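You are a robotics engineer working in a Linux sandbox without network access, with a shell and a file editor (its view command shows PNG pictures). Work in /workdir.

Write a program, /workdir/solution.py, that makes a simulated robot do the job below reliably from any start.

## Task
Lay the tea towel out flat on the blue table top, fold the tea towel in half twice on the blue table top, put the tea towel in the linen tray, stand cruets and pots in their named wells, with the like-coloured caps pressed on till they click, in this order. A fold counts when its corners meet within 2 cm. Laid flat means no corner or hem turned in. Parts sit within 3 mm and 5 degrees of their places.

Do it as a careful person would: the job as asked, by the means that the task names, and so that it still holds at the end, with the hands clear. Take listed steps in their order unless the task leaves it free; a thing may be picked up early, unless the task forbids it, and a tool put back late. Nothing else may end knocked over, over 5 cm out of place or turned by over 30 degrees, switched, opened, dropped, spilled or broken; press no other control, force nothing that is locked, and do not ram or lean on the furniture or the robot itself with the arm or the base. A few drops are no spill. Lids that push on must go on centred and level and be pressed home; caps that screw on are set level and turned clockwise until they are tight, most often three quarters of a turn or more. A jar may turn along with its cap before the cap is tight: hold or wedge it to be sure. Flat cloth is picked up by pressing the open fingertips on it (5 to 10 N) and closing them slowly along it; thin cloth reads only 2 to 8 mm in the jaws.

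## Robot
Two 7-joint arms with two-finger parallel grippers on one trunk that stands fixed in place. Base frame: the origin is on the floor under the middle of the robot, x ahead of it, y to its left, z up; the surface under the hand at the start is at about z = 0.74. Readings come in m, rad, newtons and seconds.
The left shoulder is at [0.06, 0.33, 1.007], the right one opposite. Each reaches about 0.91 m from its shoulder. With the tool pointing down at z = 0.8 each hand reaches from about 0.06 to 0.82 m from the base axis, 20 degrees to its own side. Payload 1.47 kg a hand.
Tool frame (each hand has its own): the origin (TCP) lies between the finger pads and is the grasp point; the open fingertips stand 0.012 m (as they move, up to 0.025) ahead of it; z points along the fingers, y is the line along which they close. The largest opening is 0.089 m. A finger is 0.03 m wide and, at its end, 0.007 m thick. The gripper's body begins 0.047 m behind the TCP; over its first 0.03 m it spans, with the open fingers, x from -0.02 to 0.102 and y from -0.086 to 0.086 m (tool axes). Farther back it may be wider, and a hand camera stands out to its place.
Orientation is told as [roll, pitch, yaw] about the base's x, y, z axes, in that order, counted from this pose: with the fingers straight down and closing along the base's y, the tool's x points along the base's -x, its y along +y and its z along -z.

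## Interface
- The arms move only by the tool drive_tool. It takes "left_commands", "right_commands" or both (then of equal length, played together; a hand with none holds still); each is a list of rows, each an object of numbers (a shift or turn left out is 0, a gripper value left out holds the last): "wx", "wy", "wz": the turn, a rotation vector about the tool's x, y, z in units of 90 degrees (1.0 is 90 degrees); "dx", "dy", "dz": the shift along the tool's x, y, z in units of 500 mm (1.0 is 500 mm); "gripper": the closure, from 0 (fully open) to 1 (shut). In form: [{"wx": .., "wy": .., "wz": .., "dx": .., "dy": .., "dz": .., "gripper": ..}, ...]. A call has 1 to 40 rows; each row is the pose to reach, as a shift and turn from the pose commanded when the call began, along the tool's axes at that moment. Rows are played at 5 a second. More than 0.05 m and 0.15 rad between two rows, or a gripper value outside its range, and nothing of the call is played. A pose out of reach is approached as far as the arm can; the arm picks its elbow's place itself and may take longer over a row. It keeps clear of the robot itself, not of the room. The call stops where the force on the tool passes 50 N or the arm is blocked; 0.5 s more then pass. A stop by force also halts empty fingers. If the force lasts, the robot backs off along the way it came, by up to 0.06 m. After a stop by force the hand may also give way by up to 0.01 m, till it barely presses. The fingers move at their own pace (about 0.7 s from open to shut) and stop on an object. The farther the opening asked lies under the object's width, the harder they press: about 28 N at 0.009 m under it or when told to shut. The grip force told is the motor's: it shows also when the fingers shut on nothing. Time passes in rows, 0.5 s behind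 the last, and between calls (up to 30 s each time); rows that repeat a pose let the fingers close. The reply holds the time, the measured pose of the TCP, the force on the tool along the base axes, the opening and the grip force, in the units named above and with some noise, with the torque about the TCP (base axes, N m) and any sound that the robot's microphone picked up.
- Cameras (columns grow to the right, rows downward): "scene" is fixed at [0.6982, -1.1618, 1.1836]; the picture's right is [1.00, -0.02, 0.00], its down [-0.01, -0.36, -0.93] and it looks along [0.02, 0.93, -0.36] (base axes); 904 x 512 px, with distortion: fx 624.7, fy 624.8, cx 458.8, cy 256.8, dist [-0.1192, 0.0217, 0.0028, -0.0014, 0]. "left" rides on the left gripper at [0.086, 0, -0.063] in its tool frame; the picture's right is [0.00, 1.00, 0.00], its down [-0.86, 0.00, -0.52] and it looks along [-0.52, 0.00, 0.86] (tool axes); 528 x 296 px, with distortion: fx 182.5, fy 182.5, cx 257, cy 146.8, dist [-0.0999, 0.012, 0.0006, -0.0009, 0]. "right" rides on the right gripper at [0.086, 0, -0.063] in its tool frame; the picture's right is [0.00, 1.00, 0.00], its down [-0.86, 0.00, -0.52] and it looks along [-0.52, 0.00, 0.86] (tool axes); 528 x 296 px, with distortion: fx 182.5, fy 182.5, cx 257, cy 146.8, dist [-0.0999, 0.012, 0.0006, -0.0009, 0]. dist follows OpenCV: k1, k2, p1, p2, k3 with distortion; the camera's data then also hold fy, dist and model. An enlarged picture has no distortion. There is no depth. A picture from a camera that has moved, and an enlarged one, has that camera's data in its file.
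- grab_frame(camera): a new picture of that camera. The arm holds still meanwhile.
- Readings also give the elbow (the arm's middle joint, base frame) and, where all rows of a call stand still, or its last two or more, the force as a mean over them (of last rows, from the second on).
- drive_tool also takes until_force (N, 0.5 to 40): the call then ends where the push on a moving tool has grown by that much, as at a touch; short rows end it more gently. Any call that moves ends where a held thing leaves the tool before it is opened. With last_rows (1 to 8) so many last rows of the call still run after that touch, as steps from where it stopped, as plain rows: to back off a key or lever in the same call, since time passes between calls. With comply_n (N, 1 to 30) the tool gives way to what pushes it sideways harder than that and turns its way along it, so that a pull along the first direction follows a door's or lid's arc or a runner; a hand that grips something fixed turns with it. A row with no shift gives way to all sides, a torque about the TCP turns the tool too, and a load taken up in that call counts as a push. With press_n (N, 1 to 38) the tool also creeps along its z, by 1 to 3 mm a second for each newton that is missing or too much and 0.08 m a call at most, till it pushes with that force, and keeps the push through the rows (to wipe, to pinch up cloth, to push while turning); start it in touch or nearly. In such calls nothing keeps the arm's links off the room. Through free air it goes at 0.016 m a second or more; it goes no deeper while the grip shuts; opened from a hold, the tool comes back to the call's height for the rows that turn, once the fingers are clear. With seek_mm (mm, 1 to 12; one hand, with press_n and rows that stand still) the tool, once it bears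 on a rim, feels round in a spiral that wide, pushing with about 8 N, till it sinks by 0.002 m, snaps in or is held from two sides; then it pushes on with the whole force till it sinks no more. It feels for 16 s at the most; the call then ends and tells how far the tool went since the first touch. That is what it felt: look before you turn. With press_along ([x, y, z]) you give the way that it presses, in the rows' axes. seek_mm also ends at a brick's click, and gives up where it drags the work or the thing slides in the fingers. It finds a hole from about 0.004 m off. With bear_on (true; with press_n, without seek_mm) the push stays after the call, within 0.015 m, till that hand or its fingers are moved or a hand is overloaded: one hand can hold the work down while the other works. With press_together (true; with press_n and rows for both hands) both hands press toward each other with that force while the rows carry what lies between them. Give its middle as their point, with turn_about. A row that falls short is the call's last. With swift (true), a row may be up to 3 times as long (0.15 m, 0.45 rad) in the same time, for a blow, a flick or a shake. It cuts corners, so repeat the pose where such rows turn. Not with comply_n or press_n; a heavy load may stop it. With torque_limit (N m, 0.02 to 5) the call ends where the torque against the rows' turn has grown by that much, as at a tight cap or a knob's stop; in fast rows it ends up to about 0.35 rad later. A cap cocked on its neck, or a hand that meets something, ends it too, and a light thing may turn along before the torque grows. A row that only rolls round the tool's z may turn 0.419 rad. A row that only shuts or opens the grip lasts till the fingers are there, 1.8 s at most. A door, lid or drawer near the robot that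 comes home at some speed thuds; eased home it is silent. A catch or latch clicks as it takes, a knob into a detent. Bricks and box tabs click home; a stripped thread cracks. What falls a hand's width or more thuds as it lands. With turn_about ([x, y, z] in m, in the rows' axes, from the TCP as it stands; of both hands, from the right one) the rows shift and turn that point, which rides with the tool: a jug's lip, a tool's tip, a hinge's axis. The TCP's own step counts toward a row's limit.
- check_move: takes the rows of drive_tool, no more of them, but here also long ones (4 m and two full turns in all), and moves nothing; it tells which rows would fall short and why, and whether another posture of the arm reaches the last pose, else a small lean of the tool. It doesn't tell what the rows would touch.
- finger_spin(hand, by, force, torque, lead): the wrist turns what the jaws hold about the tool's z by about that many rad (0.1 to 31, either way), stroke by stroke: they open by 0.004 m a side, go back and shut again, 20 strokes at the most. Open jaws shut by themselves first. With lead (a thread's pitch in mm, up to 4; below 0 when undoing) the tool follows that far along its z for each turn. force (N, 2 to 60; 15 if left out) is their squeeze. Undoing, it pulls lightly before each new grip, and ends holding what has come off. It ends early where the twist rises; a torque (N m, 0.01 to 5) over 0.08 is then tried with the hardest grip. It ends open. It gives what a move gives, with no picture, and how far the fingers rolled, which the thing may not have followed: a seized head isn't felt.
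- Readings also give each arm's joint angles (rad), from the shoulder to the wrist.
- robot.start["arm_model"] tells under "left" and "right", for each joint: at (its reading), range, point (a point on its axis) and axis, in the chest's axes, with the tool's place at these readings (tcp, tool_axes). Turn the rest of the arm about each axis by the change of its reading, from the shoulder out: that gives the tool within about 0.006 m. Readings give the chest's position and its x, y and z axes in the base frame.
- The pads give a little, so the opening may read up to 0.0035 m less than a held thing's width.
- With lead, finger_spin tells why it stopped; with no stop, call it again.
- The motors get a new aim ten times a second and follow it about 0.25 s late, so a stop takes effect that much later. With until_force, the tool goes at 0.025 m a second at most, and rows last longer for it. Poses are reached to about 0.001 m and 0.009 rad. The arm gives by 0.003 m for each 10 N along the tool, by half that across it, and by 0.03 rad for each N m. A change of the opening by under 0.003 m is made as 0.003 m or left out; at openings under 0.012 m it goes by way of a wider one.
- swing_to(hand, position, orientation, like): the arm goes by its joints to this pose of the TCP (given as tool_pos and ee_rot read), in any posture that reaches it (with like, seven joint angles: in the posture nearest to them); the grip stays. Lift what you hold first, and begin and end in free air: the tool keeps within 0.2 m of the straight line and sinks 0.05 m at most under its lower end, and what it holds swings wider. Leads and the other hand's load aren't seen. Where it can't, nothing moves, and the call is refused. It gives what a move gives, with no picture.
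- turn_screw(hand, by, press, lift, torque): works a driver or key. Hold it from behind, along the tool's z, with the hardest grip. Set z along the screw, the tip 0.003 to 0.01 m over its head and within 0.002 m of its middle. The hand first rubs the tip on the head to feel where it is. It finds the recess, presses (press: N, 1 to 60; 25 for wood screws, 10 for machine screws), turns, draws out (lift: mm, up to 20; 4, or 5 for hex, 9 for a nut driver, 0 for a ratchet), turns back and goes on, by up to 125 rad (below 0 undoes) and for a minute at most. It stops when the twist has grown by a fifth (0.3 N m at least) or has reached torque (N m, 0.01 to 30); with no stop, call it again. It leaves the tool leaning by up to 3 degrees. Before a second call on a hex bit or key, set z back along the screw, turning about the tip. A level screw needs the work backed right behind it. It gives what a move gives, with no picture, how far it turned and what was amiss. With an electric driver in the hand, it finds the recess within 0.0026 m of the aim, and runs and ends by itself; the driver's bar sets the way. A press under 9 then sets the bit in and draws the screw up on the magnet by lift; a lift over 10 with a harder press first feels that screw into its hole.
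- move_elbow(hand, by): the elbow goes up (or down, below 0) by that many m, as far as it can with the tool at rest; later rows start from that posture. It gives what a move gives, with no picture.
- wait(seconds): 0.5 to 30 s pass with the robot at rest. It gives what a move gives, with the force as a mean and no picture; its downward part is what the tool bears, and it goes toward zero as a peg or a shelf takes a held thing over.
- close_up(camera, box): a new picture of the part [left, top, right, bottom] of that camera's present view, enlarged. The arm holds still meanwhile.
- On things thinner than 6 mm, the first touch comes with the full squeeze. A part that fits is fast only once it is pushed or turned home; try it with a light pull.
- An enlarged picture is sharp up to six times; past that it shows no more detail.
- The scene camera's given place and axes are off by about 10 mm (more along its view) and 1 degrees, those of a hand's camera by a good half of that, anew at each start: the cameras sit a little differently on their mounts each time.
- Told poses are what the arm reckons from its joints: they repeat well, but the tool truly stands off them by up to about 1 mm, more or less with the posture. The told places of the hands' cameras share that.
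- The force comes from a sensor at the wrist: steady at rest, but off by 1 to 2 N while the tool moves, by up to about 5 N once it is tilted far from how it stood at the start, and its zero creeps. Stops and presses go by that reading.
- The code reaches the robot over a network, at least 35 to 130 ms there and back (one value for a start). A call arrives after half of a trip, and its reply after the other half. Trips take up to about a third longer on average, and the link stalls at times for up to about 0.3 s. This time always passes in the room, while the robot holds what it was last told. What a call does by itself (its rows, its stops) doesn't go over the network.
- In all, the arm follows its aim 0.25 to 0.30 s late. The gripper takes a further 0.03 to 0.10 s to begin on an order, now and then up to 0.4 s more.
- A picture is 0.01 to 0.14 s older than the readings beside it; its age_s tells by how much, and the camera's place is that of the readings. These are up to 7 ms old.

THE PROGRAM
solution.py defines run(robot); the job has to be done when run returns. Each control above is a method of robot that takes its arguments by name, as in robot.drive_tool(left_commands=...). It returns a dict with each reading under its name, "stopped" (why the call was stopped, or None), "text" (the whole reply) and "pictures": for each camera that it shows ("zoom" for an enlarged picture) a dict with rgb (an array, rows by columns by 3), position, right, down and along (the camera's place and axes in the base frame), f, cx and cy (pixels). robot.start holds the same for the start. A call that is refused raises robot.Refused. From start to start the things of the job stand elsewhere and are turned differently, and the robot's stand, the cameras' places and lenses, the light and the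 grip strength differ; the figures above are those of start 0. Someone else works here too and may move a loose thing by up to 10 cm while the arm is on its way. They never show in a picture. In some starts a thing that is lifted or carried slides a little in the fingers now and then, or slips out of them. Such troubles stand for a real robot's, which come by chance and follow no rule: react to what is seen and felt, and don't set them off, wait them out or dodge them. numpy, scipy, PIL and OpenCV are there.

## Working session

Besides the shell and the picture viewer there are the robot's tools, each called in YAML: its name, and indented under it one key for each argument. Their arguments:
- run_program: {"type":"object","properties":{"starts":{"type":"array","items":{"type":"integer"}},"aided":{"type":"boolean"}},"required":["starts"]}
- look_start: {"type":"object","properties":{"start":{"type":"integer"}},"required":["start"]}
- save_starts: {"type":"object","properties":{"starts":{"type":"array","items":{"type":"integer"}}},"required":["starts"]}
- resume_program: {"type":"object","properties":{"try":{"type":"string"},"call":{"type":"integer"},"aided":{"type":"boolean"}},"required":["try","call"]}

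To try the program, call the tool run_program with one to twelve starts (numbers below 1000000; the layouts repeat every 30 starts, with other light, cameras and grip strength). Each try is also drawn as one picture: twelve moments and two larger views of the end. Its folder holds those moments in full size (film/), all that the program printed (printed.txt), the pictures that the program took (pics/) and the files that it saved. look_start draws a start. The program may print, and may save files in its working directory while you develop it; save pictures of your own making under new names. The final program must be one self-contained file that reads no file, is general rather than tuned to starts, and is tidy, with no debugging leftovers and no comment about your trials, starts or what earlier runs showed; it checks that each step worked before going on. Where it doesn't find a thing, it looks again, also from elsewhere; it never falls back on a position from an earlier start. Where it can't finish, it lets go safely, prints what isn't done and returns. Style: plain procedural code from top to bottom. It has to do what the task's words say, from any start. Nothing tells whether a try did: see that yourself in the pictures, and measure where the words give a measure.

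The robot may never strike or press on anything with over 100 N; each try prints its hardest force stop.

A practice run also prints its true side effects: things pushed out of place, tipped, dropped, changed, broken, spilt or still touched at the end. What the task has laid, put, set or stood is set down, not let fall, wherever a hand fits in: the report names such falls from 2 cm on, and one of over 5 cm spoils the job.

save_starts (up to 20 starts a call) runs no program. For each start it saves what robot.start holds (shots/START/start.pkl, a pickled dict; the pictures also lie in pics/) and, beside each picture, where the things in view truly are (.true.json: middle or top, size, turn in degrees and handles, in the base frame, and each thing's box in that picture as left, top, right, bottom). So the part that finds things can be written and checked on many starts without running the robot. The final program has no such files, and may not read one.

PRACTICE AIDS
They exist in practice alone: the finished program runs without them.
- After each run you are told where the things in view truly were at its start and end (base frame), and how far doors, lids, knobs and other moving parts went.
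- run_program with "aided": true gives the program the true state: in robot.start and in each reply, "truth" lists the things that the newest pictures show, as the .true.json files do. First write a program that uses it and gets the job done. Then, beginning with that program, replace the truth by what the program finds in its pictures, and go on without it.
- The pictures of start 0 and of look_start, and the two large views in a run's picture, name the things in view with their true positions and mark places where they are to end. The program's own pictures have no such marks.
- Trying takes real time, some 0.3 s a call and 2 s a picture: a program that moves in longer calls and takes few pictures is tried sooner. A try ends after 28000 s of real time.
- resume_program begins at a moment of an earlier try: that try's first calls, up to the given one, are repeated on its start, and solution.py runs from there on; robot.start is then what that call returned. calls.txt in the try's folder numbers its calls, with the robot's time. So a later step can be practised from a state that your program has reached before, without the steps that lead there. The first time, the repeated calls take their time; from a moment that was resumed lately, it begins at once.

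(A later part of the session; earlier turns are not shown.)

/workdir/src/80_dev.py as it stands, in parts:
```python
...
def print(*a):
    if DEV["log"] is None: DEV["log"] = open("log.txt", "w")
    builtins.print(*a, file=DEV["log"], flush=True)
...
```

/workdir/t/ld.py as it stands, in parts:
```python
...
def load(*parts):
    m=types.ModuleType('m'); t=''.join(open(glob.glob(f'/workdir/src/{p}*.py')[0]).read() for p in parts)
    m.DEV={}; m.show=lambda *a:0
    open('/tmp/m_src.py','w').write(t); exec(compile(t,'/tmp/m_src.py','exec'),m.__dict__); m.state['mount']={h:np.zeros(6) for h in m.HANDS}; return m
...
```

```bash
cd /workdir; cat src/20_see.py src/35_survey.py src/80_dev.py src/90_exp.py; cat t/ik.py
```

```text
# ---------------------------------------------------------------- seeing

def camera_of(picture, mount=None):
    """The place and axes of a picture's camera, corrected by how it sits on its mount."""
    mount = state["mount"][picture["hand"]] if mount is None else mount
    axes = np.stack([picture["right"], picture["down"], picture["along"]], axis=1)
    return picture["position"] + axes @ mount[:3], axes @ Rotation.from_rotvec(mount[3:]).as_matrix()


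def project(picture, points):
    origin, axes = camera_of(picture)
    local = (points - origin) @ axes
    depth = np.maximum(local[..., 2], 1e-3)
    x, y = local[..., 0] / depth, local[..., 1] / depth
    if "dist" in picture:
        k1, k2, p1, p2 = picture["dist"][:4]
        r2 = np.minimum(x * x + y * y, 5.0)
        radial = 1 + k1 * r2 + k2 * r2 * r2
        x, y = (x * radial + 2 * p1 * x * y + p2 * (r2 + 2 * x * x),
                y * radial + p1 * (r2 + 2 * y * y) + 2 * p2 * x * y)
    return np.stack([picture["f"] * x + picture["cx"], picture.get("fy", picture["f"]) * y + picture["cy"]], axis=-1)


def snapshot(hand):
    return dict(state["robot"].grab_frame(camera=hand)["pictures"][hand], hand=hand, gap=gap_of(hand))


def enlargement(hand, points):
    """A picture of just the part of the hand camera's view that holds these points."""
    position, axes = pose_of(hand)
    pitch = math.radians(CAMERA_PITCH)
    lens = dict(state["lens"][hand], hand=hand, position=position + axes @ CAMERA_IN_TOOL, right=axes[:, 1],
                down=axes @ [-math.cos(pitch), 0, -math.sin(pitch)], along=axes @ [-math.sin(pitch), 0, math.cos(pitch)])
    pixels = project(lens, np.asarray(points))
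    size = np.array(lens["rgb"].shape[1::-1])
    low = np.clip(pixels.min(axis=0), 0, size - 40)
    high = np.clip(pixels.max(axis=0), low + 40, size)
    box = [int(value) for value in (*low, *high)]
    return dict(state["robot"].close_up(camera=hand, box=box)["pictures"]["zoom"], hand=hand, gap=gap_of(hand))


def ring(centre, radius, height=0.0):
    return np.array([above(centre[:2] + radius * heading(angle), height) for angle in range(0, 360, 20)])


def view_pose(hand, point, height, azimuth=None):
    """A pose from which the camera sees the point from this height, from as nearly overhead as the arm can."""
    radial = outward(hand, point)
    azimuth = radial if azimuth is None else azimuth
    for back in sorted(np.arange(-0.2, 0.45, 0.01), key=abs):
        axes = lean(math.degrees(math.atan2(back, height)), radial) @ attitude(azimuth, CAMERA_PITCH - 13)
        pose = (above(np.asarray(point)[:2] - back * heading(radial), height) - axes @ CAMERA_IN_TOOL, axes)
        if not too_far(hand, pose) and not too_near(hand, pose):
            return pose
    raise Trouble("no view of that place is in reach")


def log_colours(rgb):
    """Redness, blueness and lightness, on scales on which the light's colour is a mere offset."""
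    logs = np.log(cv2.GaussianBlur(rgb.astype(np.float32), (0, 0), 0.8) + 4)
    return np.stack([logs[..., 0] - logs[..., 1], logs[..., 2] - logs[..., 1], logs.mean(axis=2)], axis=-1)


def table_colour(picture):
    """The colour of the blue top, which is the bluest large thing in a wide view."""
    colours = log_colours(picture["rgb"]).reshape(-1, 3)
    colours = colours[colours[:, 2] > np.median(colours[:, 2]) - 0.3]
    blueness = colours[:, 1] - colours[:, 0]
    return np.median(colours[blueness > np.percentile(blueness, 90) - 0.12], axis=0)


def tints(picture):
    return log_colours(picture["rgb"]) - state["blue"][picture["hand"]]


def sample(picture, image, points):
    """An image's values at points in space, and which of them are in view and not behind the fingers."""
    pixels = project(picture, points).astype(np.float32)
    seen = np.all((pixels >= 1) & (pixels <= np.array(image.shape[1::-1]) - 2), axis=-1)
    sideways, down = np.moveaxis((pixels - [picture["cx"], picture["cy"]]) / picture["f"], -1, 0)
    seen &= (down < 0.21) | ((down < 0.65) & (np.abs(sideways) < 4 * picture["gap"] - 0.02))
    flat = np.resize(pixels, (pixels[..., 0].size // 1000 + 1, 1000, 2))
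    values = cv2.remap(image, flat, None, cv2.INTER_LINEAR).reshape(-1, *image.shape[2:])
    return values[:seen.size].reshape(*seen.shape, *image.shape[2:]), seen


def flatten(picture, image, centre, radius, cell, height=0.0):
    """Resample an image on a level square grid; gives the values, where they are in view, and the grid's points."""
    steps = np.arange(radius, -radius, -cell)
    grid = np.stack(np.meshgrid(centre[0] + steps, centre[1] + steps, [TABLE_Z + height], indexing="ij"), axis=-1)[:, :, 0]
    return (*sample(picture, image, grid), grid[..., :2])


def disc(radius):
    return cv2.getStructuringElement(cv2.MORPH_ELLIPSE, (2 * radius + 1, 2 * radius + 1))


def tidy(mask, radius):
    """The mask without specks, threads and pinholes."""
    mask = cv2.morphologyEx(mask.astype(np.uint8), cv2.MORPH_CLOSE, disc(1))
    return cv2.morphologyEx(mask, cv2.MORPH_OPEN, disc(radius)) > 0


# ---------------------------------------------------------------- getting to know the table

def search(hand, what, find, pictures=()):
    """Look from one place after another till `find` makes the thing out in the pictures."""
    found = find(pictures) if pictures else None
    for ahead, aside, height, azimuth in ((0.6, 0.33, 0.5, 0), (0.5, 0.42, 0.36, 70), (0.5, 0.15, 0.36, -70), (0.72, 0.3, 0.36, 0)):
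        if found is not None:
            return found
        fly({hand: view_pose(hand, (ahead, min(aside * SIDE[hand], 0.24)), height, azimuth)})
        found = find([snapshot(hand)])
    if found is None:
        raise Trouble(f"the {what} is not to be seen")
    return found


def close_view(hand, name, place, floor=0.0):
    shape = SHAPE[name]
    return enlargement(hand, np.vstack([ring(place, shape["radius"] + 0.025, floor + height) for height in (0, shape["height"])]))


def measure(picture, name):
    """The exact place of a thing that stands about where it was last seen, or None."""
    rough = find_upright([picture], name, state["things"][name], 0.025)
    return None if rough is None else fit_upright(picture, name, rough)


def sightings(hand, names):
    """The direction, in the camera's axes, to the top of each of these things that the hand can see."""
    for name in names:
        picture = close_view(hand, name, state["things"][name])
        place = measure(picture, name)
        DEV.setdefault("shots", []).append(dict(picture, tag="cal " + name, truth=DEV.get("truth")))  #dev
        if place is not None:
            origin, axes = camera_of(picture)
            yield name, picture, unit((above(place, SHAPE[name]["height"]) - origin) @ axes)


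def fit_mounts(seen):
    """Work out how the cameras sit on their mounts, so that all sightings agree on where the things stand."""
    names = list(state["things"])
    start = np.concatenate([np.zeros(12)] + [state["things"][name] for name in names])
    leeway = ([0.008] * 3 + [0.015] * 3) * 2 + [0.05] * 2 * len(names)

    def unpack(values):
        return dict(zip(HANDS, values[:12].reshape(2, 6))), dict(zip(names, values[12:].reshape(-1, 2)))

    def misses(values):
        mounts, places = unpack(values)
        found = [(values - start) / leeway]
        for name, picture, direction in seen:
            origin, axes = camera_of(picture, mounts[picture["hand"]])
            found.append((unit((above(places[name], SHAPE[name]["height"]) - origin) @ axes) - direction) / 0.0015)
        return np.concatenate(found)

    values = start
    for loss in ("soft_l1", "cauchy"):
        values = least_squares(misses, values, loss=loss, x_scale=0.01).x
    print("CAL", len(seen), np.round(np.linalg.norm(misses(values)[len(start):].reshape(-1, 3), axis=1) * 1.5).astype(int).tolist(), np.round(values[:12] * 1000))  #dev
    state["mount"], state["things"] = unpack(values)


def calibrate():
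    """Look at the small things from several sides with each hand, and correct the cameras by that."""
    seen = []
    for hand, count, middle in (("right", 6, (0.45, -0.33)), ("left", 3, (0.45, 0.0))):
        names = sorted(SHAPE, key=lambda name: distance(state["things"][name], middle))[:count]
        centre = np.mean([state["things"][name] for name in names[:count - 1]], axis=0)
        for azimuth, height in ((70, 0.28), (-20, 0.42), (-100, 0.28)):
            fly({hand: view_pose(hand, centre, height, azimuth)})
            seen += sightings(hand, names)
        rest(hand)
    fit_mounts(seen)


def locate_tray(pictures=()):
    centre = search("left", "linen tray", find_tray, pictures)[0]
    fly({"left": view_pose("left", (centre[0] - 0.02, min(centre[1], state["table"][1][1] - 0.27)), 0.45, 0)})
    state["tray"] = search("left", "linen tray", find_tray, [snapshot("left")])


def survey():
    """Find the table, the tray, the stand and the small things."""
    pictures = {hand: [] for hand in HANDS}
    for ahead, height in ((0.62, 0.55), (0.56, 0.32)):
        fly({hand: view_pose(hand, (ahead, aside), height, 0) for hand, aside in (("left", 0.24), ("right", -0.33))})
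        for hand in HANDS:
            pictures[hand].append(snapshot(hand))
    state["lens"] = {hand: pictures[hand][0] for hand in HANDS}
    state["blue"] = {hand: table_colour(pictures[hand][0]) for hand in HANDS}
    state["table"] = find_table(pictures["right"])
    state["tray"] = search("left", "linen tray", find_tray, pictures["left"])
    state["stand"] = search("right", "cruet stand", find_stand, pictures["right"])
    for name in SHAPE:
        state["things"][name] = search("right", name, lambda views: find_upright(views, name), pictures["right"])
    calibrate()
    state["table"] = find_table(pictures["right"])
    state["stand"] = find_stand(pictures["right"]) or state["stand"]
    locate_tray(pictures["left"])


import time, builtins, pickle
DEV = {"t0": time.time(), "n": 0, "log": None, "k": 0}
np.set_printoptions(precision=3, suppress=True, linewidth=200)
def print(*a):
    if DEV["log"] is None: DEV["log"] = open("log.txt", "w")
    builtins.print(*a, file=DEV["log"], flush=True)
IDS = {(0.54, 0.03, 1.03): 0, (0.44, 0.16, 1.02): 1, (0.46, 0.05, 0.99): 2, (0.38, 0.07, 1.06): 3, (0.46, 0.02, 1.06): 4, (0.45, 0.09, 0.99): 5, (0.46, 0.2, 0.99): 6, (0.45, 0.11, 0.99): 7, (0.36, 0.14, 1.09): 8, (0.5, 0.08, 0.98): 9, (0.51, 0.1, 1.03): 10, (0.38, 0.07, 1.09): 11, (0.39, 0.03, 1.08): 12, (0.44, 0.14, 1.06): 13, (0.44, 0.15, 1.02): 14, (0.46, -0.0, 1.01): 15, (0.39, 0.05, 1.06): 16, (0.39, 0.06, 1.07): 17, (0.46, 0.07, 1.03): 18, (0.39, 0.05, 1.08): 19, (0.49, 0.1, 1.01): 20, (0.44, 0.14, 0.99): 21, (0.58, 0.22, 0.99): 22, (0.44, 0.16, 1.03): 23, (0.39, 0.03, 1.05): 24, (0.39, 0.05, 1.09): 25, (0.49, 0.1, 1.04): 26, (0.46, 0.04, 0.99): 27, (0.45, 0.09, 1.03): 28, (0.46, 0.02, 1.05): 29}
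class Spy:
    def __init__(self, robot):
        self.robot = robot; self.start = robot.start; self.Refused = robot.Refused
        DEV["all"] = {t["name"] + "_top" * ("top" in t): t for t in robot.start.get("truth", [])}; DEV["truth"] = list(DEV["all"].values())
        if "left_tool_pos" in robot.start:
            DEV["id"] = min(IDS.items(), key=lambda kv: np.linalg.norm(np.array(kv[0]) - robot.start["left_tool_pos"]))[1]
    def __getattr__(self, name):
        def go(**kw):
            import inspect
            who = [f.function for f in inspect.stack()[1:7] if f.function not in ("call", "play", "travel", "carry", "go", "run", "<module>")][:2]
            r = getattr(self.robot, name)(**kw); DEV["n"] += 1
            o = "%d %s" % (DEV["n"], "<".join(who))
            if "left_tool_pos" in r:
                o += " t%.0f/%.0f" % (r["t"], time.time() - DEV["t0"])
                for h in HANDS:
                    if h + "_commands" in kw or kw.get("hand") == h:
                        o += " %s%s F%s g%.1f/%.0f" % (h[0].upper(), np.round(np.array(r[h + "_tool_pos"]) * 1000).astype(int).tolist(), np.round(r[h + "_force"]).astype(int).tolist(), r[h + "_finger_gap"] * 1000, r[h + "_grip_force"])
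                        if DEV.get("joints") or (h == "left" and r["left_elbow"][1] > 0.36): o += " E%s J%s" % (np.round(np.array(r[h + "_elbow"]) * 1000).astype(int).tolist(), np.round(np.degrees(r[h + "_joint angles"])).astype(int).tolist())
                if r["stopped"]: o += " STOP " + r["stopped"][:90]
                for l in r["text"].split("\n"):
                    if "out of reach" in l or "heard" in l: o += " !!" + l[:170]
                for t in r.get("truth") or []:
                    if t["name"] == "tea towel" and "bay" in state and DEV.get("cloth"):
                        c = np.array(t["own_corners"]); c = np.c_[in_bay(c), c[:, 2] - TABLE_Z]
                        o += " C%s o%.2f" % (np.round(c * 1000).astype(int).tolist(), t["lies_open"])
                print(o.replace(", ", ","))
            if r.get("truth"):
                DEV["all"].update({t["name"] + "_top" * ("top" in t): t for t in r["truth"]}); DEV["truth"] = list(DEV["all"].values())
            return r
        return go
def peek(at=None, w=200):
    if "scene" not in state["robot"].start["pictures"]: return state["robot"].grab_frame(camera="scene")
    pic = dict(state["robot"].start["pictures"]["scene"], hand="scene"); state["mount"]["scene"] = np.zeros(6)
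    u = project(pic, above(bay(0.2, 0) if at is None else at, 0))
    x, y = int(np.clip(u[0] - w, 0, 903 - 2 * w)), int(np.clip(u[1] - w * 0.9, 0, 511 - w * 1.13))
    state["robot"].close_up(camera="scene", box=[x, y, x + 2 * w, int(y + w * 1.13)])
def show(picture, centre, radius, contour):
    im = flatten(picture, picture["rgb"], centre, radius, CLOTH_CELL, 0.002)[0][..., ::-1].copy()
    im[contour[:, 1], contour[:, 0]] = (0, 255, 0)
    for t in DEV.get("truth", []):
        if t["name"] == "tea towel":
            for i, c in enumerate(t["own_corners"]):
                p = (int((centre[1] + radius - c[1]) / CLOTH_CELL), int((centre[0] + radius - c[0]) / CLOTH_CELL))
                cv2.circle(im, p, 3, (0, 255, 255), 1); cv2.putText(im, str(i), p, 0, 0.5, (0, 255, 255))
    cv2.imwrite("o%03d.png" % DEV["n"], im)
def miss(name, place):
    t = DEV["all"].get(name.replace(" cap", " cruet cap"))
    return None if t is None else np.round((place[:2] - np.array(t["centre"][:2])) * 1000, 1)
def report(tag):
    print("TRUTH", tag, " ".join("%s%s/%s" % (n[:3], np.round(np.array(t["centre"]) * 1000).astype(int).tolist(), t.get("tilt")) for n, t in DEV["all"].items() if "cruet" in n or "pot" in n).replace(", ", ","))
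def run(robot):
    state.update(robot=Spy(robot), reading=robot.start, mount={hand: np.zeros(6) for hand in HANDS}, things={}, heap=[], wells=None)
    k = {0: 0, 1: 1, 2: 2, 3: 3, 4: 4, 5: 5, 6: 6, 7: 7, 8: 8, 9: 9, 10: 10, 11: 11}.get(DEV["id"], DEV["id"])
    DEV["size"] = ((0.05, 0.028), (0.04, 0.02), (0.032, 0.014))[k % 3]
    try:
        rest("right"); rest("left")
        survey()
        print("SURVEY", {n[:3]: miss(n, p).tolist() for n, p in state["things"].items()})
        plan_bay()
        print("BAY", state["bay"])
        rest("left")
        state["heap"] = see_towel("right", bay(0.2, 0), 0.3, 0.45)[::4]
        try:
            make_room()
        except Trouble as trouble:
            print("ROOM", trouble)
        DEV["cloth"] = 1
        print("STAGE flatten", DEV["size"])
        take_short_side(*take_opposite_corners())
        state["heap"] = []
        lay_away()
        inspect("flat", bay(0.24, 0), 0.33)
        print("STAGE fold1", 1 + k // 3 % 2)
        fly({hand: tip_pose(hand, bay(0.05, SIDE[hand] * 0.15, 0.14), state["bay"][1]) for hand in HANDS})
        fold_lengthwise(1 + k // 3 % 2)
        inspect("half", bay(0.33, 0), 0.28)
        print("STAGE fold2", 1 + (k + k // 3) % 3)
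        fly({"left": tip_pose("left", bay(0.42, 0.0, 0.14), state["bay"][1]), "right": tip_pose("right", bay(0.2, -0.17, 0.14), state["bay"][1])})
        fold_crosswise(1 + (k + k // 3) % 3)
        inspect("quarter", bay(0.35, 0.05), 0.25)
    except (Trouble, robot.Refused) as trouble:
        print("TROUBLE", trouble)
        peek()
    pickle.dump(DEV.get("shots"), open("shots.pkl", "wb"))
import pickle,numpy as np,sys
from scipy.spatial.transform import Rotation as R
from scipy.optimize import least_squares
sys.path.insert(0,'/workdir/t')
M=pickle.load(open('/workdir/shots/7/start.pkl','rb'))['arm_model']
def fk(h,q):
    m=M[h]; p=np.array(m['tcp']); A=np.array(m['tool_axes']).T
    for i in range(6,-1,-1):
        r=R.from_rotvec(np.array(m['axis'][i])/np.linalg.norm(m['axis'][i])*(q[i]-m['at'][i])).as_matrix(); o=np.array(m['point'][i])
        p=o+r@(p-o); A=r@A
    return p+[0,0,1.007],A
def ik(h,pose,q0,j3):
    def f(q):
        p,A=fk(h,q); return np.r_[p-pose[0],0.2*R.from_matrix(A.T@pose[1]).as_rotvec(),0.02*(q[2]-j3)]
    r=least_squares(f,q0); return r.x,np.linalg.norm(r.fun[:6])
if __name__=='__main__':
    from ld import load
    m=load('10')
    print(fk('right',np.radians([36,32,14,137,64,-39,-23])))
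    for j3 in (0,20):
      for x,y in ((0.33,-0.12),(0.40,-0.12),(0.49,-0.12),(0.40,-0.28),(0.40,0.0),(0.49,0.0)):
        for hgt in (0,0.2):
            q=np.radians([30,10,0,120,0,60,30]); out=[]
            for t in range(0,51,10):
                ax=m.attitude(0,t); pose=(m.above((x,y),hgt)-0.025*ax[:,2],ax)
                q,e=ik('right',pose,q,np.radians(j3)); out.append('%d/%d/%d%s'%(*np.degrees(q[[3,4,5]]),'!' if e>2e-3 else ''))
            print(j3,x,y,hgt,out)
```

```bash
cd /workdir; cat src/30_find.py src/50_items.py
```

```text
# ---------------------------------------------------------------- finding things

CRUET = dict(radius=0.021, height=0.102, shoulder=0.07, grip=0.05, rims=((0.102, 0.0053), (0.102, 0.0075), (0.07, 0.021)))
POT = dict(radius=0.018, height=0.06, shoulder=0.05, grip=0.031, rims=((0.06, 0.012), (0.05, 0.018)))
CAP = dict(radius=0.0135, height=0.02, shoulder=0.02, grip=0.004, rims=((0.02, 0.0133),))
SHAPE = {"oil cruet": CRUET, "vinegar cruet": CRUET, "salt pot": POT, "pepper pot": POT, "green cap": CAP, "purple cap": CAP}
COLOUR = {"oil cruet": "green", "vinegar cruet": "purple", "salt pot": "cream", "pepper pot": "dark",
          "green cap": "green", "purple cap": "purple"}
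TABLE_SIZE = (0.69, 1.09)
TRAY_SIZE, TRAY_HEIGHT = (0.32, 0.24), 0.05
STAND_SIZE, STAND_HEIGHT = (0.132, 0.14), 0.024
WELL_COLUMN, WELL_ROWS, LABEL_ROWS = 0.033, (0.04, -0.03), (0.008, -0.059)


def ramp(values, low, high):
    return np.clip((values - low) / (high - low), 0, 1)


def likeness(picture, colour):
    """How well each pixel fits a named colour, from 0 to 1."""
    red, blue, light = np.moveaxis(tints(picture), -1, 0)
    hue, chroma = np.degrees(np.arctan2(blue, red)), np.hypot(red, blue)
    green = ramp(chroma, 0.15, 0.3) * ramp(np.abs(hue + 100), 36, 26)
    purple = ramp(chroma, 0.14, 0.26) * ramp(np.abs(hue - 35), 45, 32)
    if colour == "dark":
        step = int(picture["f"] / 22)
        around = cv2.resize(ndimage.percentile_filter(light[::step, ::step], 65, size=13), light.shape[::-1])
        return ramp(around - light, 0.25, 0.75) * (1 - green) * (1 - purple) * ramp(red, 0.7, 0.5)
    if colour == "cream":
        return ramp(chroma, 0.2, 0.3) * ramp(chroma, 0.68, 0.58) * ramp(np.abs(hue + 57), 22, 14) * ramp(light, -0.95, -0.7)
    if colour == "wood":
        return ramp(np.abs(hue + 50), 24, 16)
    if colour == "blue":
        return ramp(red - blue, 0.3, 0.18) * ramp(chroma, 0.28, 0.2) * ramp(light, -1.2, -0.9)
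    return green if colour == "green" else purple


def mean_seen(samples, enough=0.5):
    """The mean, for each row of sampled points, over the views that show enough of the row."""
    total = weight = 0
    for values, seen in samples:
        counts = seen.mean(axis=-1) >= enough
        total = total + counts * (values * seen).sum(axis=-1) / np.maximum(seen.sum(axis=-1), 1)
        weight = weight + counts
    return total / np.maximum(weight, 1)


def find_table(pictures):
    """The near right and the far left corner of the blue top."""
    views = [flatten(picture, likeness(picture, "blue"), (0.62, -0.3), 0.5, 0.003) for picture in pictures]
    labels = ndimage.label(tidy(mean_seen([(blue[..., None], seen[..., None]) for blue, seen, _ in views]) > 0.5, 5))[0]
    blue, grid = labels == 1 + np.argmax(np.bincount(labels.ravel())[1:]), views[0][2]
    fronts = np.where(blue, grid[..., 0], 9).min(axis=0)[blue.sum(axis=0) > 50]
    rights = np.where(blue, grid[..., 1], 9).min(axis=1)[blue.sum(axis=1) > 50]
    corner = np.array([np.percentile(fronts, 35), np.percentile(rights, 35)])
    return corner, corner + TABLE_SIZE


def on_table(points, margin):
    low, high = np.array(state["table"])
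    return np.all((points[..., :2] > low + margin) & (points[..., :2] < high - margin), axis=-1)


def local(points, place):
    """Points in the axes of a place, which is (centre, yaw)."""
    return (np.asarray(points)[..., :2] - place[0]) @ np.stack([heading(place[1]), heading(place[1] + 90)], axis=1)


def spot(place, along, across, height=0.0):
    return above(place[0] + along * heading(place[1]) + across * heading(place[1] + 90), height)


def clear_of(points, place, size):
    """How far points lie outside a rectangle."""
    beyond = np.abs(local(points, place)) - np.array(size) / 2
    return np.linalg.norm(np.maximum(beyond, 0), axis=-1) + np.minimum(beyond.max(axis=-1), 0)


def refine(score, start, reach, step):
    """The best parameters on ever finer grids round `start`, and their score."""
    best, reach, step = np.array(start, float), np.array(reach, float), np.array(step, float)
    for _ in range(3):
        trials = best + np.array(list(itertools.product(*[np.arange(-r, r + s / 2, s) for r, s in zip(reach, step)])))
        scores = score(trials)
        best, reach, step = trials[np.argmax(scores)], step, step / 3
    return best, scores.max()


def placed(points, trials):
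    """A model's points at each of many places (x, y, yaw)."""
    return np.einsum("tij,pj->tpi", about_z(trials[:, 2:]), points) + (trials * [1, 1, 0])[:, None]


def table_points(step, margin=0.0):
    low, high = state["table"]
    return np.stack(np.meshgrid(*[np.arange(a + margin, b - margin, step) for a, b in zip(low, high)]), axis=-1).reshape(-1, 2)


def tinted(pictures, images, places, height):
    """Those of the places at which, at this height, some picture shows the colour."""
    points = np.column_stack([places, np.full(len(places), TABLE_Z + height)])[None]
    return places[np.max([np.prod(sample(picture, image, points), axis=0)[0] for picture, image in zip(pictures, images)], axis=0) > 0.2]


def find_wooden(pictures, size, height, chroma, places):
    """Where among these places a wooden rectangle of this size and depth of colour lies, or None."""
    images = [likeness(picture, "wood") * ramp(np.linalg.norm(tints(picture)[..., :2], axis=-1), chroma - 0.06, chroma + 0.06)
              for picture in pictures]
    shares = np.linspace(-1, 1, 5)
    border = np.array([(a, b) for a in shares for b in shares if max(abs(a), abs(b)) == 1])
    inner, outer = [np.array([above(point, height) for margin in margins for point in border * (np.array(size) / 2 + margin)])
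                    for margins in ((-0.003, -0.01, -0.025), (0.003, 0.01, 0.025))]

    def score(trials):
        insides, outsides = [[sample(picture, image, placed(points, trials)) for picture, image in zip(pictures, images)]
                             for points in (inner, outer)]
        return mean_seen(insides, 0.7) - mean_seen(outsides)

    trials = np.array([(*place, yaw) for place in tinted(pictures, images, places, height) for yaw in range(-90, 90, 10)])
    if len(trials) == 0:
        return None
    best, fit = refine(score, trials[np.argmax(score(trials))], [0.016, 0.016, 9], [0.004, 0.004, 3])
    DEV["score"] = fit  #dev
    return (best[:2], best[2]) if fit > 0.55 else None


def find_tray(pictures):
    return find_wooden(pictures, TRAY_SIZE, TRAY_HEIGHT, 0.5, table_points(0.015, 0.11))


def find_stand(pictures):
    places = table_points(0.01, 0.05)
    return find_wooden(pictures, STAND_SIZE, STAND_HEIGHT, 0.3, places[clear_of(places, state["tray"], TRAY_SIZE) > 0.06])


def contrast(picture, image, inner, outer):
    """How sharply the image changes between pairs of points, as a mean over each row of pairs."""
    (one, seen), (two, _) = sample(picture, image, inner), sample(picture, image, outer)
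    return mean_seen([(np.sqrt(np.linalg.norm(one - two, axis=-1)), seen)], 0.2)


def fit_stand(picture, place):
    """The stand's exact place, by where its outline parts wood from table."""
    colours, camera = cv2.GaussianBlur(tints(picture)[..., :2], (0, 0), 1.0), camera_of(picture)[0]
    inner, outer = [], []
    for normal in np.array([(1, 0), (0, 1), (-1, 0), (0, -1)]):
        middle = normal * STAND_SIZE / 2
        height = 0.0 if (local(camera, place) - middle) @ normal > 0 else STAND_HEIGHT
        for share in np.linspace(-0.058, 0.058, 14):
            inner.append([*(middle + share * normal[::-1] - 0.0009 * normal), TABLE_Z + height])
            outer.append([*(middle + share * normal[::-1] + 0.0009 * normal), TABLE_Z + height])

    best, score = refine(lambda trials: contrast(picture, colours, placed(inner, trials), placed(outer, trials)),
                         [*place[0], place[1]], [0.012, 0.012, 8], [0.0015, 0.0015, 1.6])
    return (best[:2], best[2]), score


def read_labels(picture, place):
    """Turn the stand's place till its labels lie under its wells; tell the wells apart by the length of their names."""
    light = log_colours(picture["rgb"])[..., 2]

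    def lettering(turned, column, row):
        patch = [[spot(turned, column + x, row + y, STAND_HEIGHT) for x in np.arange(-0.026, 0.0261, 0.001)]
                 for y in np.arange(-0.004, 0.0041, 0.001)]
        return (sample(picture, light, np.array(patch))[0] > wood + 0.4).any(axis=0).mean()

    top, seen, grid = flatten(picture, light, place[0], 0.06, 0.002, STAND_HEIGHT)
    wood = np.percentile(top[seen & (clear_of(grid, place, STAND_SIZE) < 0)], 65)
    readings = []
    for turn in (0, 90, 180, 270):
        turned = (place[0], wrap(place[1] + turn))
        readings.append((np.array([[lettering(turned, side * WELL_COLUMN, row) for side in (-1, 1)] for row in LABEL_ROWS]), turned))
    lengths, place = max(readings, key=lambda reading: reading[0].min() + reading[0].mean())
    if lengths.min() < 0.2:
        raise Trouble("the names on the stand cannot be read")
    wells = {}
    for row, pair, names in zip(WELL_ROWS, lengths, (("oil cruet", "vinegar cruet"), ("salt pot", "pepper pot"))):
        wells.update({name: (WELL_COLUMN * (2 * side - 1), row) for name, side in zip(names, np.argsort(pair))})
    return place, wells


def behind_others(camera, points, name):
    """Which points line up, for a camera, with a taller thing whose place is known."""
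    hidden = np.zeros(points.shape[:-1], bool)
    for other, place in state["things"].items():
        shape = SHAPE[other]
        if shape["height"] > SHAPE[name]["height"]:
            for height in np.linspace(0, shape["height"], 6):
                crossing = camera + (points - camera) * (camera[2] - TABLE_Z - height) / (camera[2] - points[..., 2:])
                hidden |= np.linalg.norm(crossing[..., :2] - place, axis=-1) < shape["radius"] * (1.15 if height < 0.09 else 0.7)
    return hidden


def upright_fit(picture, image, name, places, floor):
    """For each place, how a thing standing there stands out in a likeness image, sampled over its body."""
    shape, camera = SHAPE[name], camera_of(picture)[0]
    radius, heights = shape["radius"], floor + shape["shoulder"] * np.array([0.2, 0.5, 0.8, 1.0])
    away = (places - camera[:2]) / (np.linalg.norm(places - camera[:2], axis=1, keepdims=True) + 1e-9)

    def values(offsets):
        points = np.stack([np.column_stack([places + ahead * away + aside * away[:, ::-1] * [1, -1], np.full(len(places), TABLE_Z + z)])
                           for ahead, aside, z in offsets], axis=1)
        found, seen = sample(picture, image, points)
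        return found, seen & ~behind_others(camera, points, name)

    inside, seen = values([(0, side * 0.65 * radius, z) for z in heights for side in (-1, 0, 1)]
                          + [(-0.65 * radius, 0, heights[0]), (0.65 * radius, 0, heights[-1]), (0, 0, floor + 0.9 * shape["height"])])
    wide = radius + 0.006
    outside = values([(0, side * wide, z) for z in heights[1:] for side in (-1, 1)]
                     + [(-wide, 0, floor), (wide, 0, floor + shape["height"])] * 2)[0]
    return inside - outside.mean(axis=1, keepdims=True), seen


def find_upright(pictures, name, near=(0.62, -0.2), reach=0.5):
    """Where on the open table, within reach of a point, a thing stands; None if it is not seen there."""
    images = [likeness(picture, COLOUR[name]) for picture in pictures]
    places = table_points(0.003, -0.01)
    places = places[(np.linalg.norm(places - near, axis=1) < reach) & (clear_of(places, state["tray"], TRAY_SIZE) > 0.005)
                    & (clear_of(places, state["stand"], STAND_SIZE) > 0.005)]
    places = tinted(pictures, images, places, SHAPE[name]["height"] / 3) if len(places) else places
    if len(places) == 0:
        return None
    scores = mean_seen([upright_fit(picture, image, name, places, 0.0) for picture, image in zip(pictures, images)], 0.6)
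    best = (scores > scores.max() - 0.06) & (np.linalg.norm(places - places[np.argmax(scores)], axis=1) < 0.025)
    DEV["score"] = scores.max()  #dev
    return places[best].mean(axis=0) if scores.max() > 0.55 else None


def fit_upright(picture, name, place, floor=0.0):
    """The exact place of a round thing, by its rims and its outline."""
    shape, colours = SHAPE[name], log_colours(picture["rgb"])
    facing = bearing(camera_of(picture)[0][:2] - place)
    marks = [(height, radius, angle) for height, radius in shape["rims"] for angle in range(0, 360, 10)]
    marks += [(height, shape["radius"], facing + angle) for height in np.linspace(0.4, 1, 8) * shape["shoulder"] for angle in (-85, 85)]
    marks += [(0, shape["radius"], facing + angle) for angle in range(-80, 81, 10) if floor == 0]
    inner, outer = [np.array([above((radius + offset) * heading(angle), floor + height) for height, radius, angle in marks])
                    for offset in (-0.0007, 0.0007)]

    def score(trials):
        shifts = np.column_stack([trials, np.zeros(len(trials))])[:, None]
        return contrast(picture, colours, inner + shifts, outer + shifts)

    return refine(score, place, [0.0099, 0.0099], [0.0009, 0.0009])[0]


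# ---------------------------------------------------------------- cruets, pots and caps: planning

WELL_FLOOR = 0.007
CAP_SEAT = 0.09
CAP_FOR = {"oil cruet": "green cap", "vinegar cruet": "purple cap"}


def hand_points(gap):
    """Points on the fingers, the gripper's body and its camera, in the tool's axes."""
    fingers = [(x, side * (gap / 2 + out), z) for z, thick in ((0.025, 0.007), (0.005, 0.012), (-0.015, 0.02), (-0.035, 0.035))
               for out in (0, thick) for x in (-0.015, 0, 0.015) for side in (-1, 1)]
    body = [(x, y, z) for x, z in ((-0.02, -0.047), (0.02, -0.047), (-0.038, -0.08), (-0.045, -0.13))
            for y in np.linspace(-0.075, 0.075, 7)]
    camera = [(x, y, -0.047) for x in (0.05, 0.075, 0.102) for y in (-0.025, 0, 0.025)]
    return np.array(fingers + body + camera)


def room_for(points, skipped):
    """How far points stay from the stand, the tray, a heaped towel and the small things that are not skipped."""
    heights = points[:, 2] - TABLE_Z
    gaps = [np.maximum(clear_of(points, state[kind], size), heights - height)
            for kind, size, height in (("stand", STAND_SIZE, STAND_HEIGHT - 0.006), ("tray", TRAY_SIZE, TRAY_HEIGHT))]
    if len(state["heap"]):
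        gaps.append(np.maximum(np.linalg.norm(points[:, None, :2] - state["heap"], axis=-1).min(axis=1), heights - 0.03) + 0.003)
    for name, place in state["things"].items():
        shape, apart = SHAPE[name], np.linalg.norm(points[:, :2] - place, axis=1)
        if name not in skipped:
            gaps += [np.maximum(apart - shape["radius"], heights - shape["shoulder"] - 0.01),
                     np.maximum(apart - CAP["radius"], heights - shape["height"] - 0.009)]
    return float(np.min(gaps))


def grasp_pose(name, foot, azimuth, tilt):
    """The pose in which the hand holds a thing whose foot is at this point."""
    axes, angle = attitude(azimuth, tilt), math.radians(tilt)
    height = SHAPE[name]["grip"] + 0.01 * math.cos(angle) + 0.015 * math.sin(angle)
    return foot + [0, 0, height] - (FINGERTIP - 0.01) * axes[:, 2], axes


def open_gap(name):
    return 2 * SHAPE[name]["radius"] + 0.016


def plan_move(name, goal):
    """The lean with which to move a thing, and the azimuths at which to take it and to set it down."""
    points = hand_points(open_gap(name))

    def best_side(foot, tilt):
        options = [(-1.0, 0)]
        for azimuth in range(-120, 121, 15):
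            pose = grasp_pose(name, foot, azimuth, tilt)
            if not (too_far("right", pose) or too_far("right", raised(pose, 0.12)) or too_near("right", pose)):
                room = min(room_for(pose[0] + points @ pose[1].T, [name]), 0.01)
                options.append((room - 1e-5 * abs(azimuth - outward("right", foot)), azimuth))
        return max(options)

    plans = [(tilt, best_side(above(state["things"][name], 0), tilt), best_side(goal, tilt)) for tilt in range(0, 51, 10)]
    tilt, taking, setting = max(plans, key=lambda plan: min(plan[1][0], plan[2][0]) - 5e-5 * plan[0])
    print("PLAN", name, tilt, np.round(taking[0] * 1000), taking[1], np.round(setting[0] * 1000), setting[1])  #dev
    if min(taking[0], setting[0]) < -0.006:
        raise Trouble(f"there is no room to move the {name}")
    return tilt, taking[1], setting[1]


def carrying_way(name, start, end):
    """Poses that take a held thing from over one pose to over another, no higher than what lies between asks."""
    foot = ring(state["things"][name], SHAPE[name]["radius"] + 0.004)
    points = np.vstack([hand_points(2 * SHAPE[name]["radius"]), (foot - start[0]) @ start[1]])
    for lift in np.arange(0.02, 0.15, 0.01):
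        way = [raised(pose, max(start[0][2] + lift, end[0][2] + 0.035) - pose[0][2]) for pose in (start, end)]
        poses = [between(*way, share) for share in np.linspace(0, 1, 30)]
        if room_for(np.vstack([position + points @ axes.T for position, axes in poses]), [name]) > 0.014:
            break
    return way


# ---------------------------------------------------------------- cruets, pots and caps: handling

def holds(name):
    return abs(gap_of("right") - 2 * SHAPE[name]["radius"] + 0.001) < 0.005


def locate(name):
    """Find a thing that is no longer where it was."""
    state["things"][name] = search("right", name, lambda views: find_upright(views, name), [snapshot("right")])


def pick(name, goal):
    """Take hold of a thing in a way that suits its goal; gives the pose that sets it down there."""
    for _ in range(5):
        tilt, taking, setting = plan_move(name, goal)
        fly({"right": raised(grasp_pose(name, above(state["things"][name], 0), taking, tilt), 0.08)}, gap=open_gap(name))
        place = measure(close_view("right", name, state["things"][name]), name)
        print("SEEN", name, None if place is None else miss(name, place))  #dev
        if place is None:
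            locate(name)
            continue
        shifted, state["things"][name] = distance(place, state["things"][name]), place
        if shifted > 0.008:
            continue
        pose = grasp_pose(name, above(place, 0), taking, tilt)
        travel({"right": [raised(pose, SHAPE[name]["height"] - SHAPE[name]["grip"] + 0.01)]})
        if not travel({"right": [pose]}, step=0.005, until_force=5):
            play({"right": [(pose, 2 * SHAPE[name]["radius"] + 0.004)] * 2})
            set_gap(["right"], 2 * SHAPE[name]["radius"] - 0.01)
            if holds(name):
                return grasp_pose(name, goal, setting, tilt)
            set_gap(["right"], open_gap(name) + 0.01)
    raise Trouble(f"the {name} could not be picked up")


def lower_till_touch(pose):
    """Sink gently to a little under a pose; gives how far above it the hand met something."""
    travel({"right": [raised(pose, height_over(pose)), raised(pose, -0.006)]}, step=0.0022, until_force=4)
    return height_over(pose)


def height_over(pose):
    return pose_of("right")[0][2] - pose[0][2]


def press_down(force, rows=3, **options):
    """Push straight down with a force; true if a click was heard."""
    pose = pose_of("right")
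    heard = str(play({"right": [(pose, None)] * rows}, press_n=force, press_along=(-pose[1][2]).tolist(), **options).get("heard"))
    return "snap" in heard or "click" in heard


def contact_point(height):
    """Where, at this height, the held thing bears when it is pressed down lightly, told from force and torque."""
    free = call("wait", seconds=0.5)
    press_down(7, 5)
    force, torque = [np.subtract(state["reading"][key], free[key]) for key in ("right_mean force", "right_ft_torque")]
    position = pose_of("right")[0]
    drop = TABLE_Z + height - position[2]
    print("FEEL", force, torque)  #dev
    return position[:2] + np.array([drop * force[0] - torque[1], drop * force[1] + torque[0]]) / max(force[2], 1.0)


def work_in(end, goal, rim, sense):
    """Lower a held thing into its seat; where it bears on the rim, shift it (`sense` 1: toward the contact) and try again."""
    height = lower_till_touch(end)
    print("TOUCH", round(height * 1000, 1))  #dev
    for _ in range(4):
        if height < 0.008:
            return True
        if DEV["id"] in (0, 10, 26):  #dev
            press_down(8, 8, comply_n=1)  #dev
            print("COMPLY", (pose_of("right")[0] - end[0]) * 1000, state["reading"]["right_force"])  #dev
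            height = height_over(end)  #dev
            if height < 0.008: return True  #dev
        side = contact_point(rim) - goal[:2]
        shift = np.append(sense * 0.0012 * unit(side), 0)
        travel({"right": [raised(pose_of("right"), 0.004)]})
        end, goal = (end[0] + shift, end[1]), goal + shift
        height = lower_till_touch(end)
        print("NUDGE", side * 1000, round(height * 1000, 1))  #dev
    if height > 0.008:
        press_down(10, seek_mm=6)
        print("SEEK", [l for l in state["reading"]["text"].split("\n") if not l.startswith(("left", "right", "chest", "t:", "truth"))], (pose_of("right")[0] - end[0]) * 1000)  #dev
    return height_over(end) < 0.008


def release(name):
    play({"right": [(raised(pose_of("right"), 0.001), open_gap(name) - 0.006)] * 4})
    travel({"right": [raised(pose_of("right"), SHAPE[name]["height"] - SHAPE[name]["grip"] + 0.015)]}, step=0.03)


def bring(name, goal):
    """Pick a thing up and carry it to just over its goal; gives the pose that sets it down there."""
    for _ in range(4):
        end = pick(name, goal)
        way = carrying_way(name, pose_of("right"), end)
        try:
            for poses, step in ((way[:1], 0.012), (way[1:] + [raised(end, 0.028)], 0.035)):
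                travel({"right": poses}, step=step)
                if not holds(name):
                    raise Slipped
            state["things"][name] = goal[:2]
            return end
        except Slipped:
            print("SLIP", name, gap_of("right"), pose_of("right")[0], way[0][0])  #dev
            if gap_of("right") > 2 * SHAPE[name]["radius"] - 0.009:
                lower_till_touch(raised(pose_of("right"), TABLE_Z - goal[2] - height_over(end)))
            set_gap(["right"], open_gap(name) + 0.01)
            rise(["right"], SAFE_HEIGHT)
            snapshot("right"); report("slip")  #dev
    raise Trouble(f"the {name} keeps slipping out of the fingers")


def move_on_table(name, place):
    lower_till_touch(bring(name, above(place, 0)))
    release(name)


def well(name, height=0.0):
    return spot(state["stand"], *state["wells"][name], height)


def locate_stand():
    """Measure the stand from above and read which well is which; gives the picture."""
    for _ in range(4):
        centre = state["stand"][0]
        fly({"right": view_pose("right", centre, 0.28)}, gap=FULL_GAP)
        picture = enlargement("right", ring(centre, 0.125, STAND_HEIGHT))
        DEV.setdefault("shots", []).append(dict(picture, tag="stand", truth=DEV.get("truth"), mount=state["mount"], blue=state["blue"]))  #dev
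        rough = state["stand"] if state["wells"] else find_stand([picture])
        if rough is not None:
            if not state["wells"]:
                rough, state["wells"] = read_labels(picture, fit_stand(picture, rough)[0])
            place, sharpness = fit_stand(picture, rough)
            print("STAND", miss("wooden cruet stand", place[0]), round(sharpness, 2), round(place[1], 1))  #dev
            if sharpness > 0.25:
                state["stand"] = place
                return picture
        state["wells"] = None
        state["stand"] = search("right", "cruet stand", find_stand, [snapshot("right")])
    raise Trouble("the cruet stand could not be measured")


def stand_in_well(name):
    goal = well(name, WELL_FLOOR)
    if not work_in(bring(name, goal), goal, STAND_HEIGHT, -1):
        print("NOT IN")  #dev
    release(name)


def put_cap_on(cruet):
    name, goal = CAP_FOR[cruet], well(cruet, WELL_FLOOR + CAP_SEAT)
    end = bring(name, goal)
    if not work_in(end, goal, WELL_FLOOR + CRUET["height"], 1):
        raise Trouble(f"the {name} does not go on")
    for force in (21, 26):
        clicked = press_down(force, 6)
        print("PRESS", force, clicked, round(height_over(end) * 1000, 1))  #dev
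        if clicked:
            break
    release(name)


def fill_stand():
    """Stand the pots and cruets in their wells, the farther one of each pair first, and cap the cruets."""
    rest("left")
    locate_stand()
    for pair in (("salt pot", "pepper pot"), ("oil cruet", "vinegar cruet")):
        for name in sorted(pair, key=lambda name: -distance(well(name), SHOULDER["right"])):
            stand_in_well(name)
            locate_stand()
    for cruet in CAP_FOR:
        put_cap_on(cruet)
        locate_stand()


# ---------------------------------------------------------------- making room for the towel

def plan_bay():
    """The place, between tray and stand, in which the towel is to be spread."""
    others = [rectangle(state[kind][0], size, state[kind][1]) for kind, size in (("tray", TRAY_SIZE), ("stand", STAND_SIZE))]

    def merit(place):
        outline = rectangle(place[0] + TOWEL_LENGTH / 2 * heading(place[1]), (TOWEL_LENGTH, TOWEL_WIDTH), place[1])
        room = [separation(outline, other) for other in others]
        reach = max(distance(outline[3], SHOULDER["left"]), distance(outline[2], SHOULDER["right"]))
        return min(*room, 0.04) + 0.1 * min(*room, 0.08) - 0.001 * abs(place[1]) - 0.02 * abs(place[0][1]) - max(0.0, reach - 0.88)

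    front = max(state["table"][0][0] + 0.025, 0.31)
    state["bay"] = max(((np.array([front + TOWEL_WIDTH / 2 * abs(heading(yaw)[1]), y]), yaw)
                        for yaw in range(-16, 17, 4) for y in np.arange(-0.2, 0.2, 0.01)), key=merit)


def out_of_the_way(name, places):
    """By how much a thing standing at these places would be out of the way of the work on the towel."""
    margin = {0.02: 0.06, 0.06: 0.085, 0.102: 0.16}[SHAPE[name]["height"]]
    room = clear_of(places, (bay(0.2, 0)[:2], state["bay"][1]), (0.7, TOWEL_WIDTH))
    return np.minimum(room, np.linalg.norm(places[:, None] - state["heap"], axis=-1).min(axis=1) + 0.02) - margin


def make_room():
    """Move the small things that are in the towel's way over to the right."""
    for name in sorted(SHAPE, key=lambda name: (-SHAPE[name]["height"], state["things"][name][1])):
        here = state["things"][name]
        if out_of_the_way(name, here[None])[0] < -0.01:
            places = table_points(0.01, 0.04)
            reach = np.linalg.norm(places - SHOULDER["right"][:2], axis=1)
            places = places[(reach > 0.3) & (reach < 0.72) & (places[:, 1] < bay(0.2, 0)[1])]
            apart = np.min([np.linalg.norm(places - place, axis=1) - 0.07 for other, place in state["things"].items() if other != name]
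                           + [clear_of(places, state["stand"], STAND_SIZE) - 0.055], axis=0)
            merit = 2 * np.minimum(apart, 0) + np.minimum(out_of_the_way(name, places), 0) + 0.1 * np.minimum(apart, 0.03)
            move_on_table(name, places[np.argmax(merit - 0.02 * np.linalg.norm(places - here, axis=1))])
```

```bash
cd /workdir; ls runs | tail -8; grep -o '^[0-9]* [a-z_<]* t[0-9/]*\|R\[[^]]*\]\|L\[[^]]*\]\|J\[[^]]*\]\|STOP.*' runs/029_start7/log.txt | tr '\n' ' ' | sed 's/ \([0-9]* [a-z_<]* t\)/\n\1/g' | head -40; python3 - <<'E'
import pickle,numpy as np
M=pickle.load(open('/workdir/shots/7/start.pkl','rb'))['arm_model']
print(np.degrees(M['right']['range']).round())
E
```

```text
023_start8
023_start9
024_start7
025_start7
026_start7
027_start7
028_start7
029_start7
4 fly<inspect t309/9 L[612,12,1108] J[50,28,-19,63,-11,81,107]
6 fly<fold_away t312/17 L[475,193,899] J[40,-9,-35,146,-116,-6,122] R[479,-126,899] J[42,-6,-10,158,24,-12,6]
7 pinch<fold_away t314/22 L[494,159,770] J[42,17,-20,137,-132,15,156] R[495,-92,770] J[36,32,14,137,64,-39,-23]
8 pinch<fold_away t317/35 L[495,143,770] J[44,18,-20,136,-126,15,151] R[496,-74,770] J[39,33,13,133,68,-39,-26]
9 squeeze<pinch t319/43 L[494,142,771] J[44,18,-20,136,-126,15,151] R[496,-74,772] J[39,33,13,133,69,-38,-26]
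10 set_gap<pinch t320/48 L[494,142,771] J[44,18,-20,136,-126,15,151] R[495,-74,771] J[39,33,13,133,69,-38,-26]
12 fold_away t324/74 L[463,142,968] J[60,-22,-30,145,-46,36,64] R[466,-75,968] J[28,11,21,107,144,-47,-112]
16 fold_away t327/97 L[642,150,843] J[45,32,-30,103,19,40,6] R[623,-66,856] J[23,69,28,29,145,-73,-142] [[-175.  175.]
 [-116.  118.]
 [-175.  175.]
 [  -3.  181.]
 [-175.  175.]
 [ -95.  178.]
 [-175.  175.]]
```

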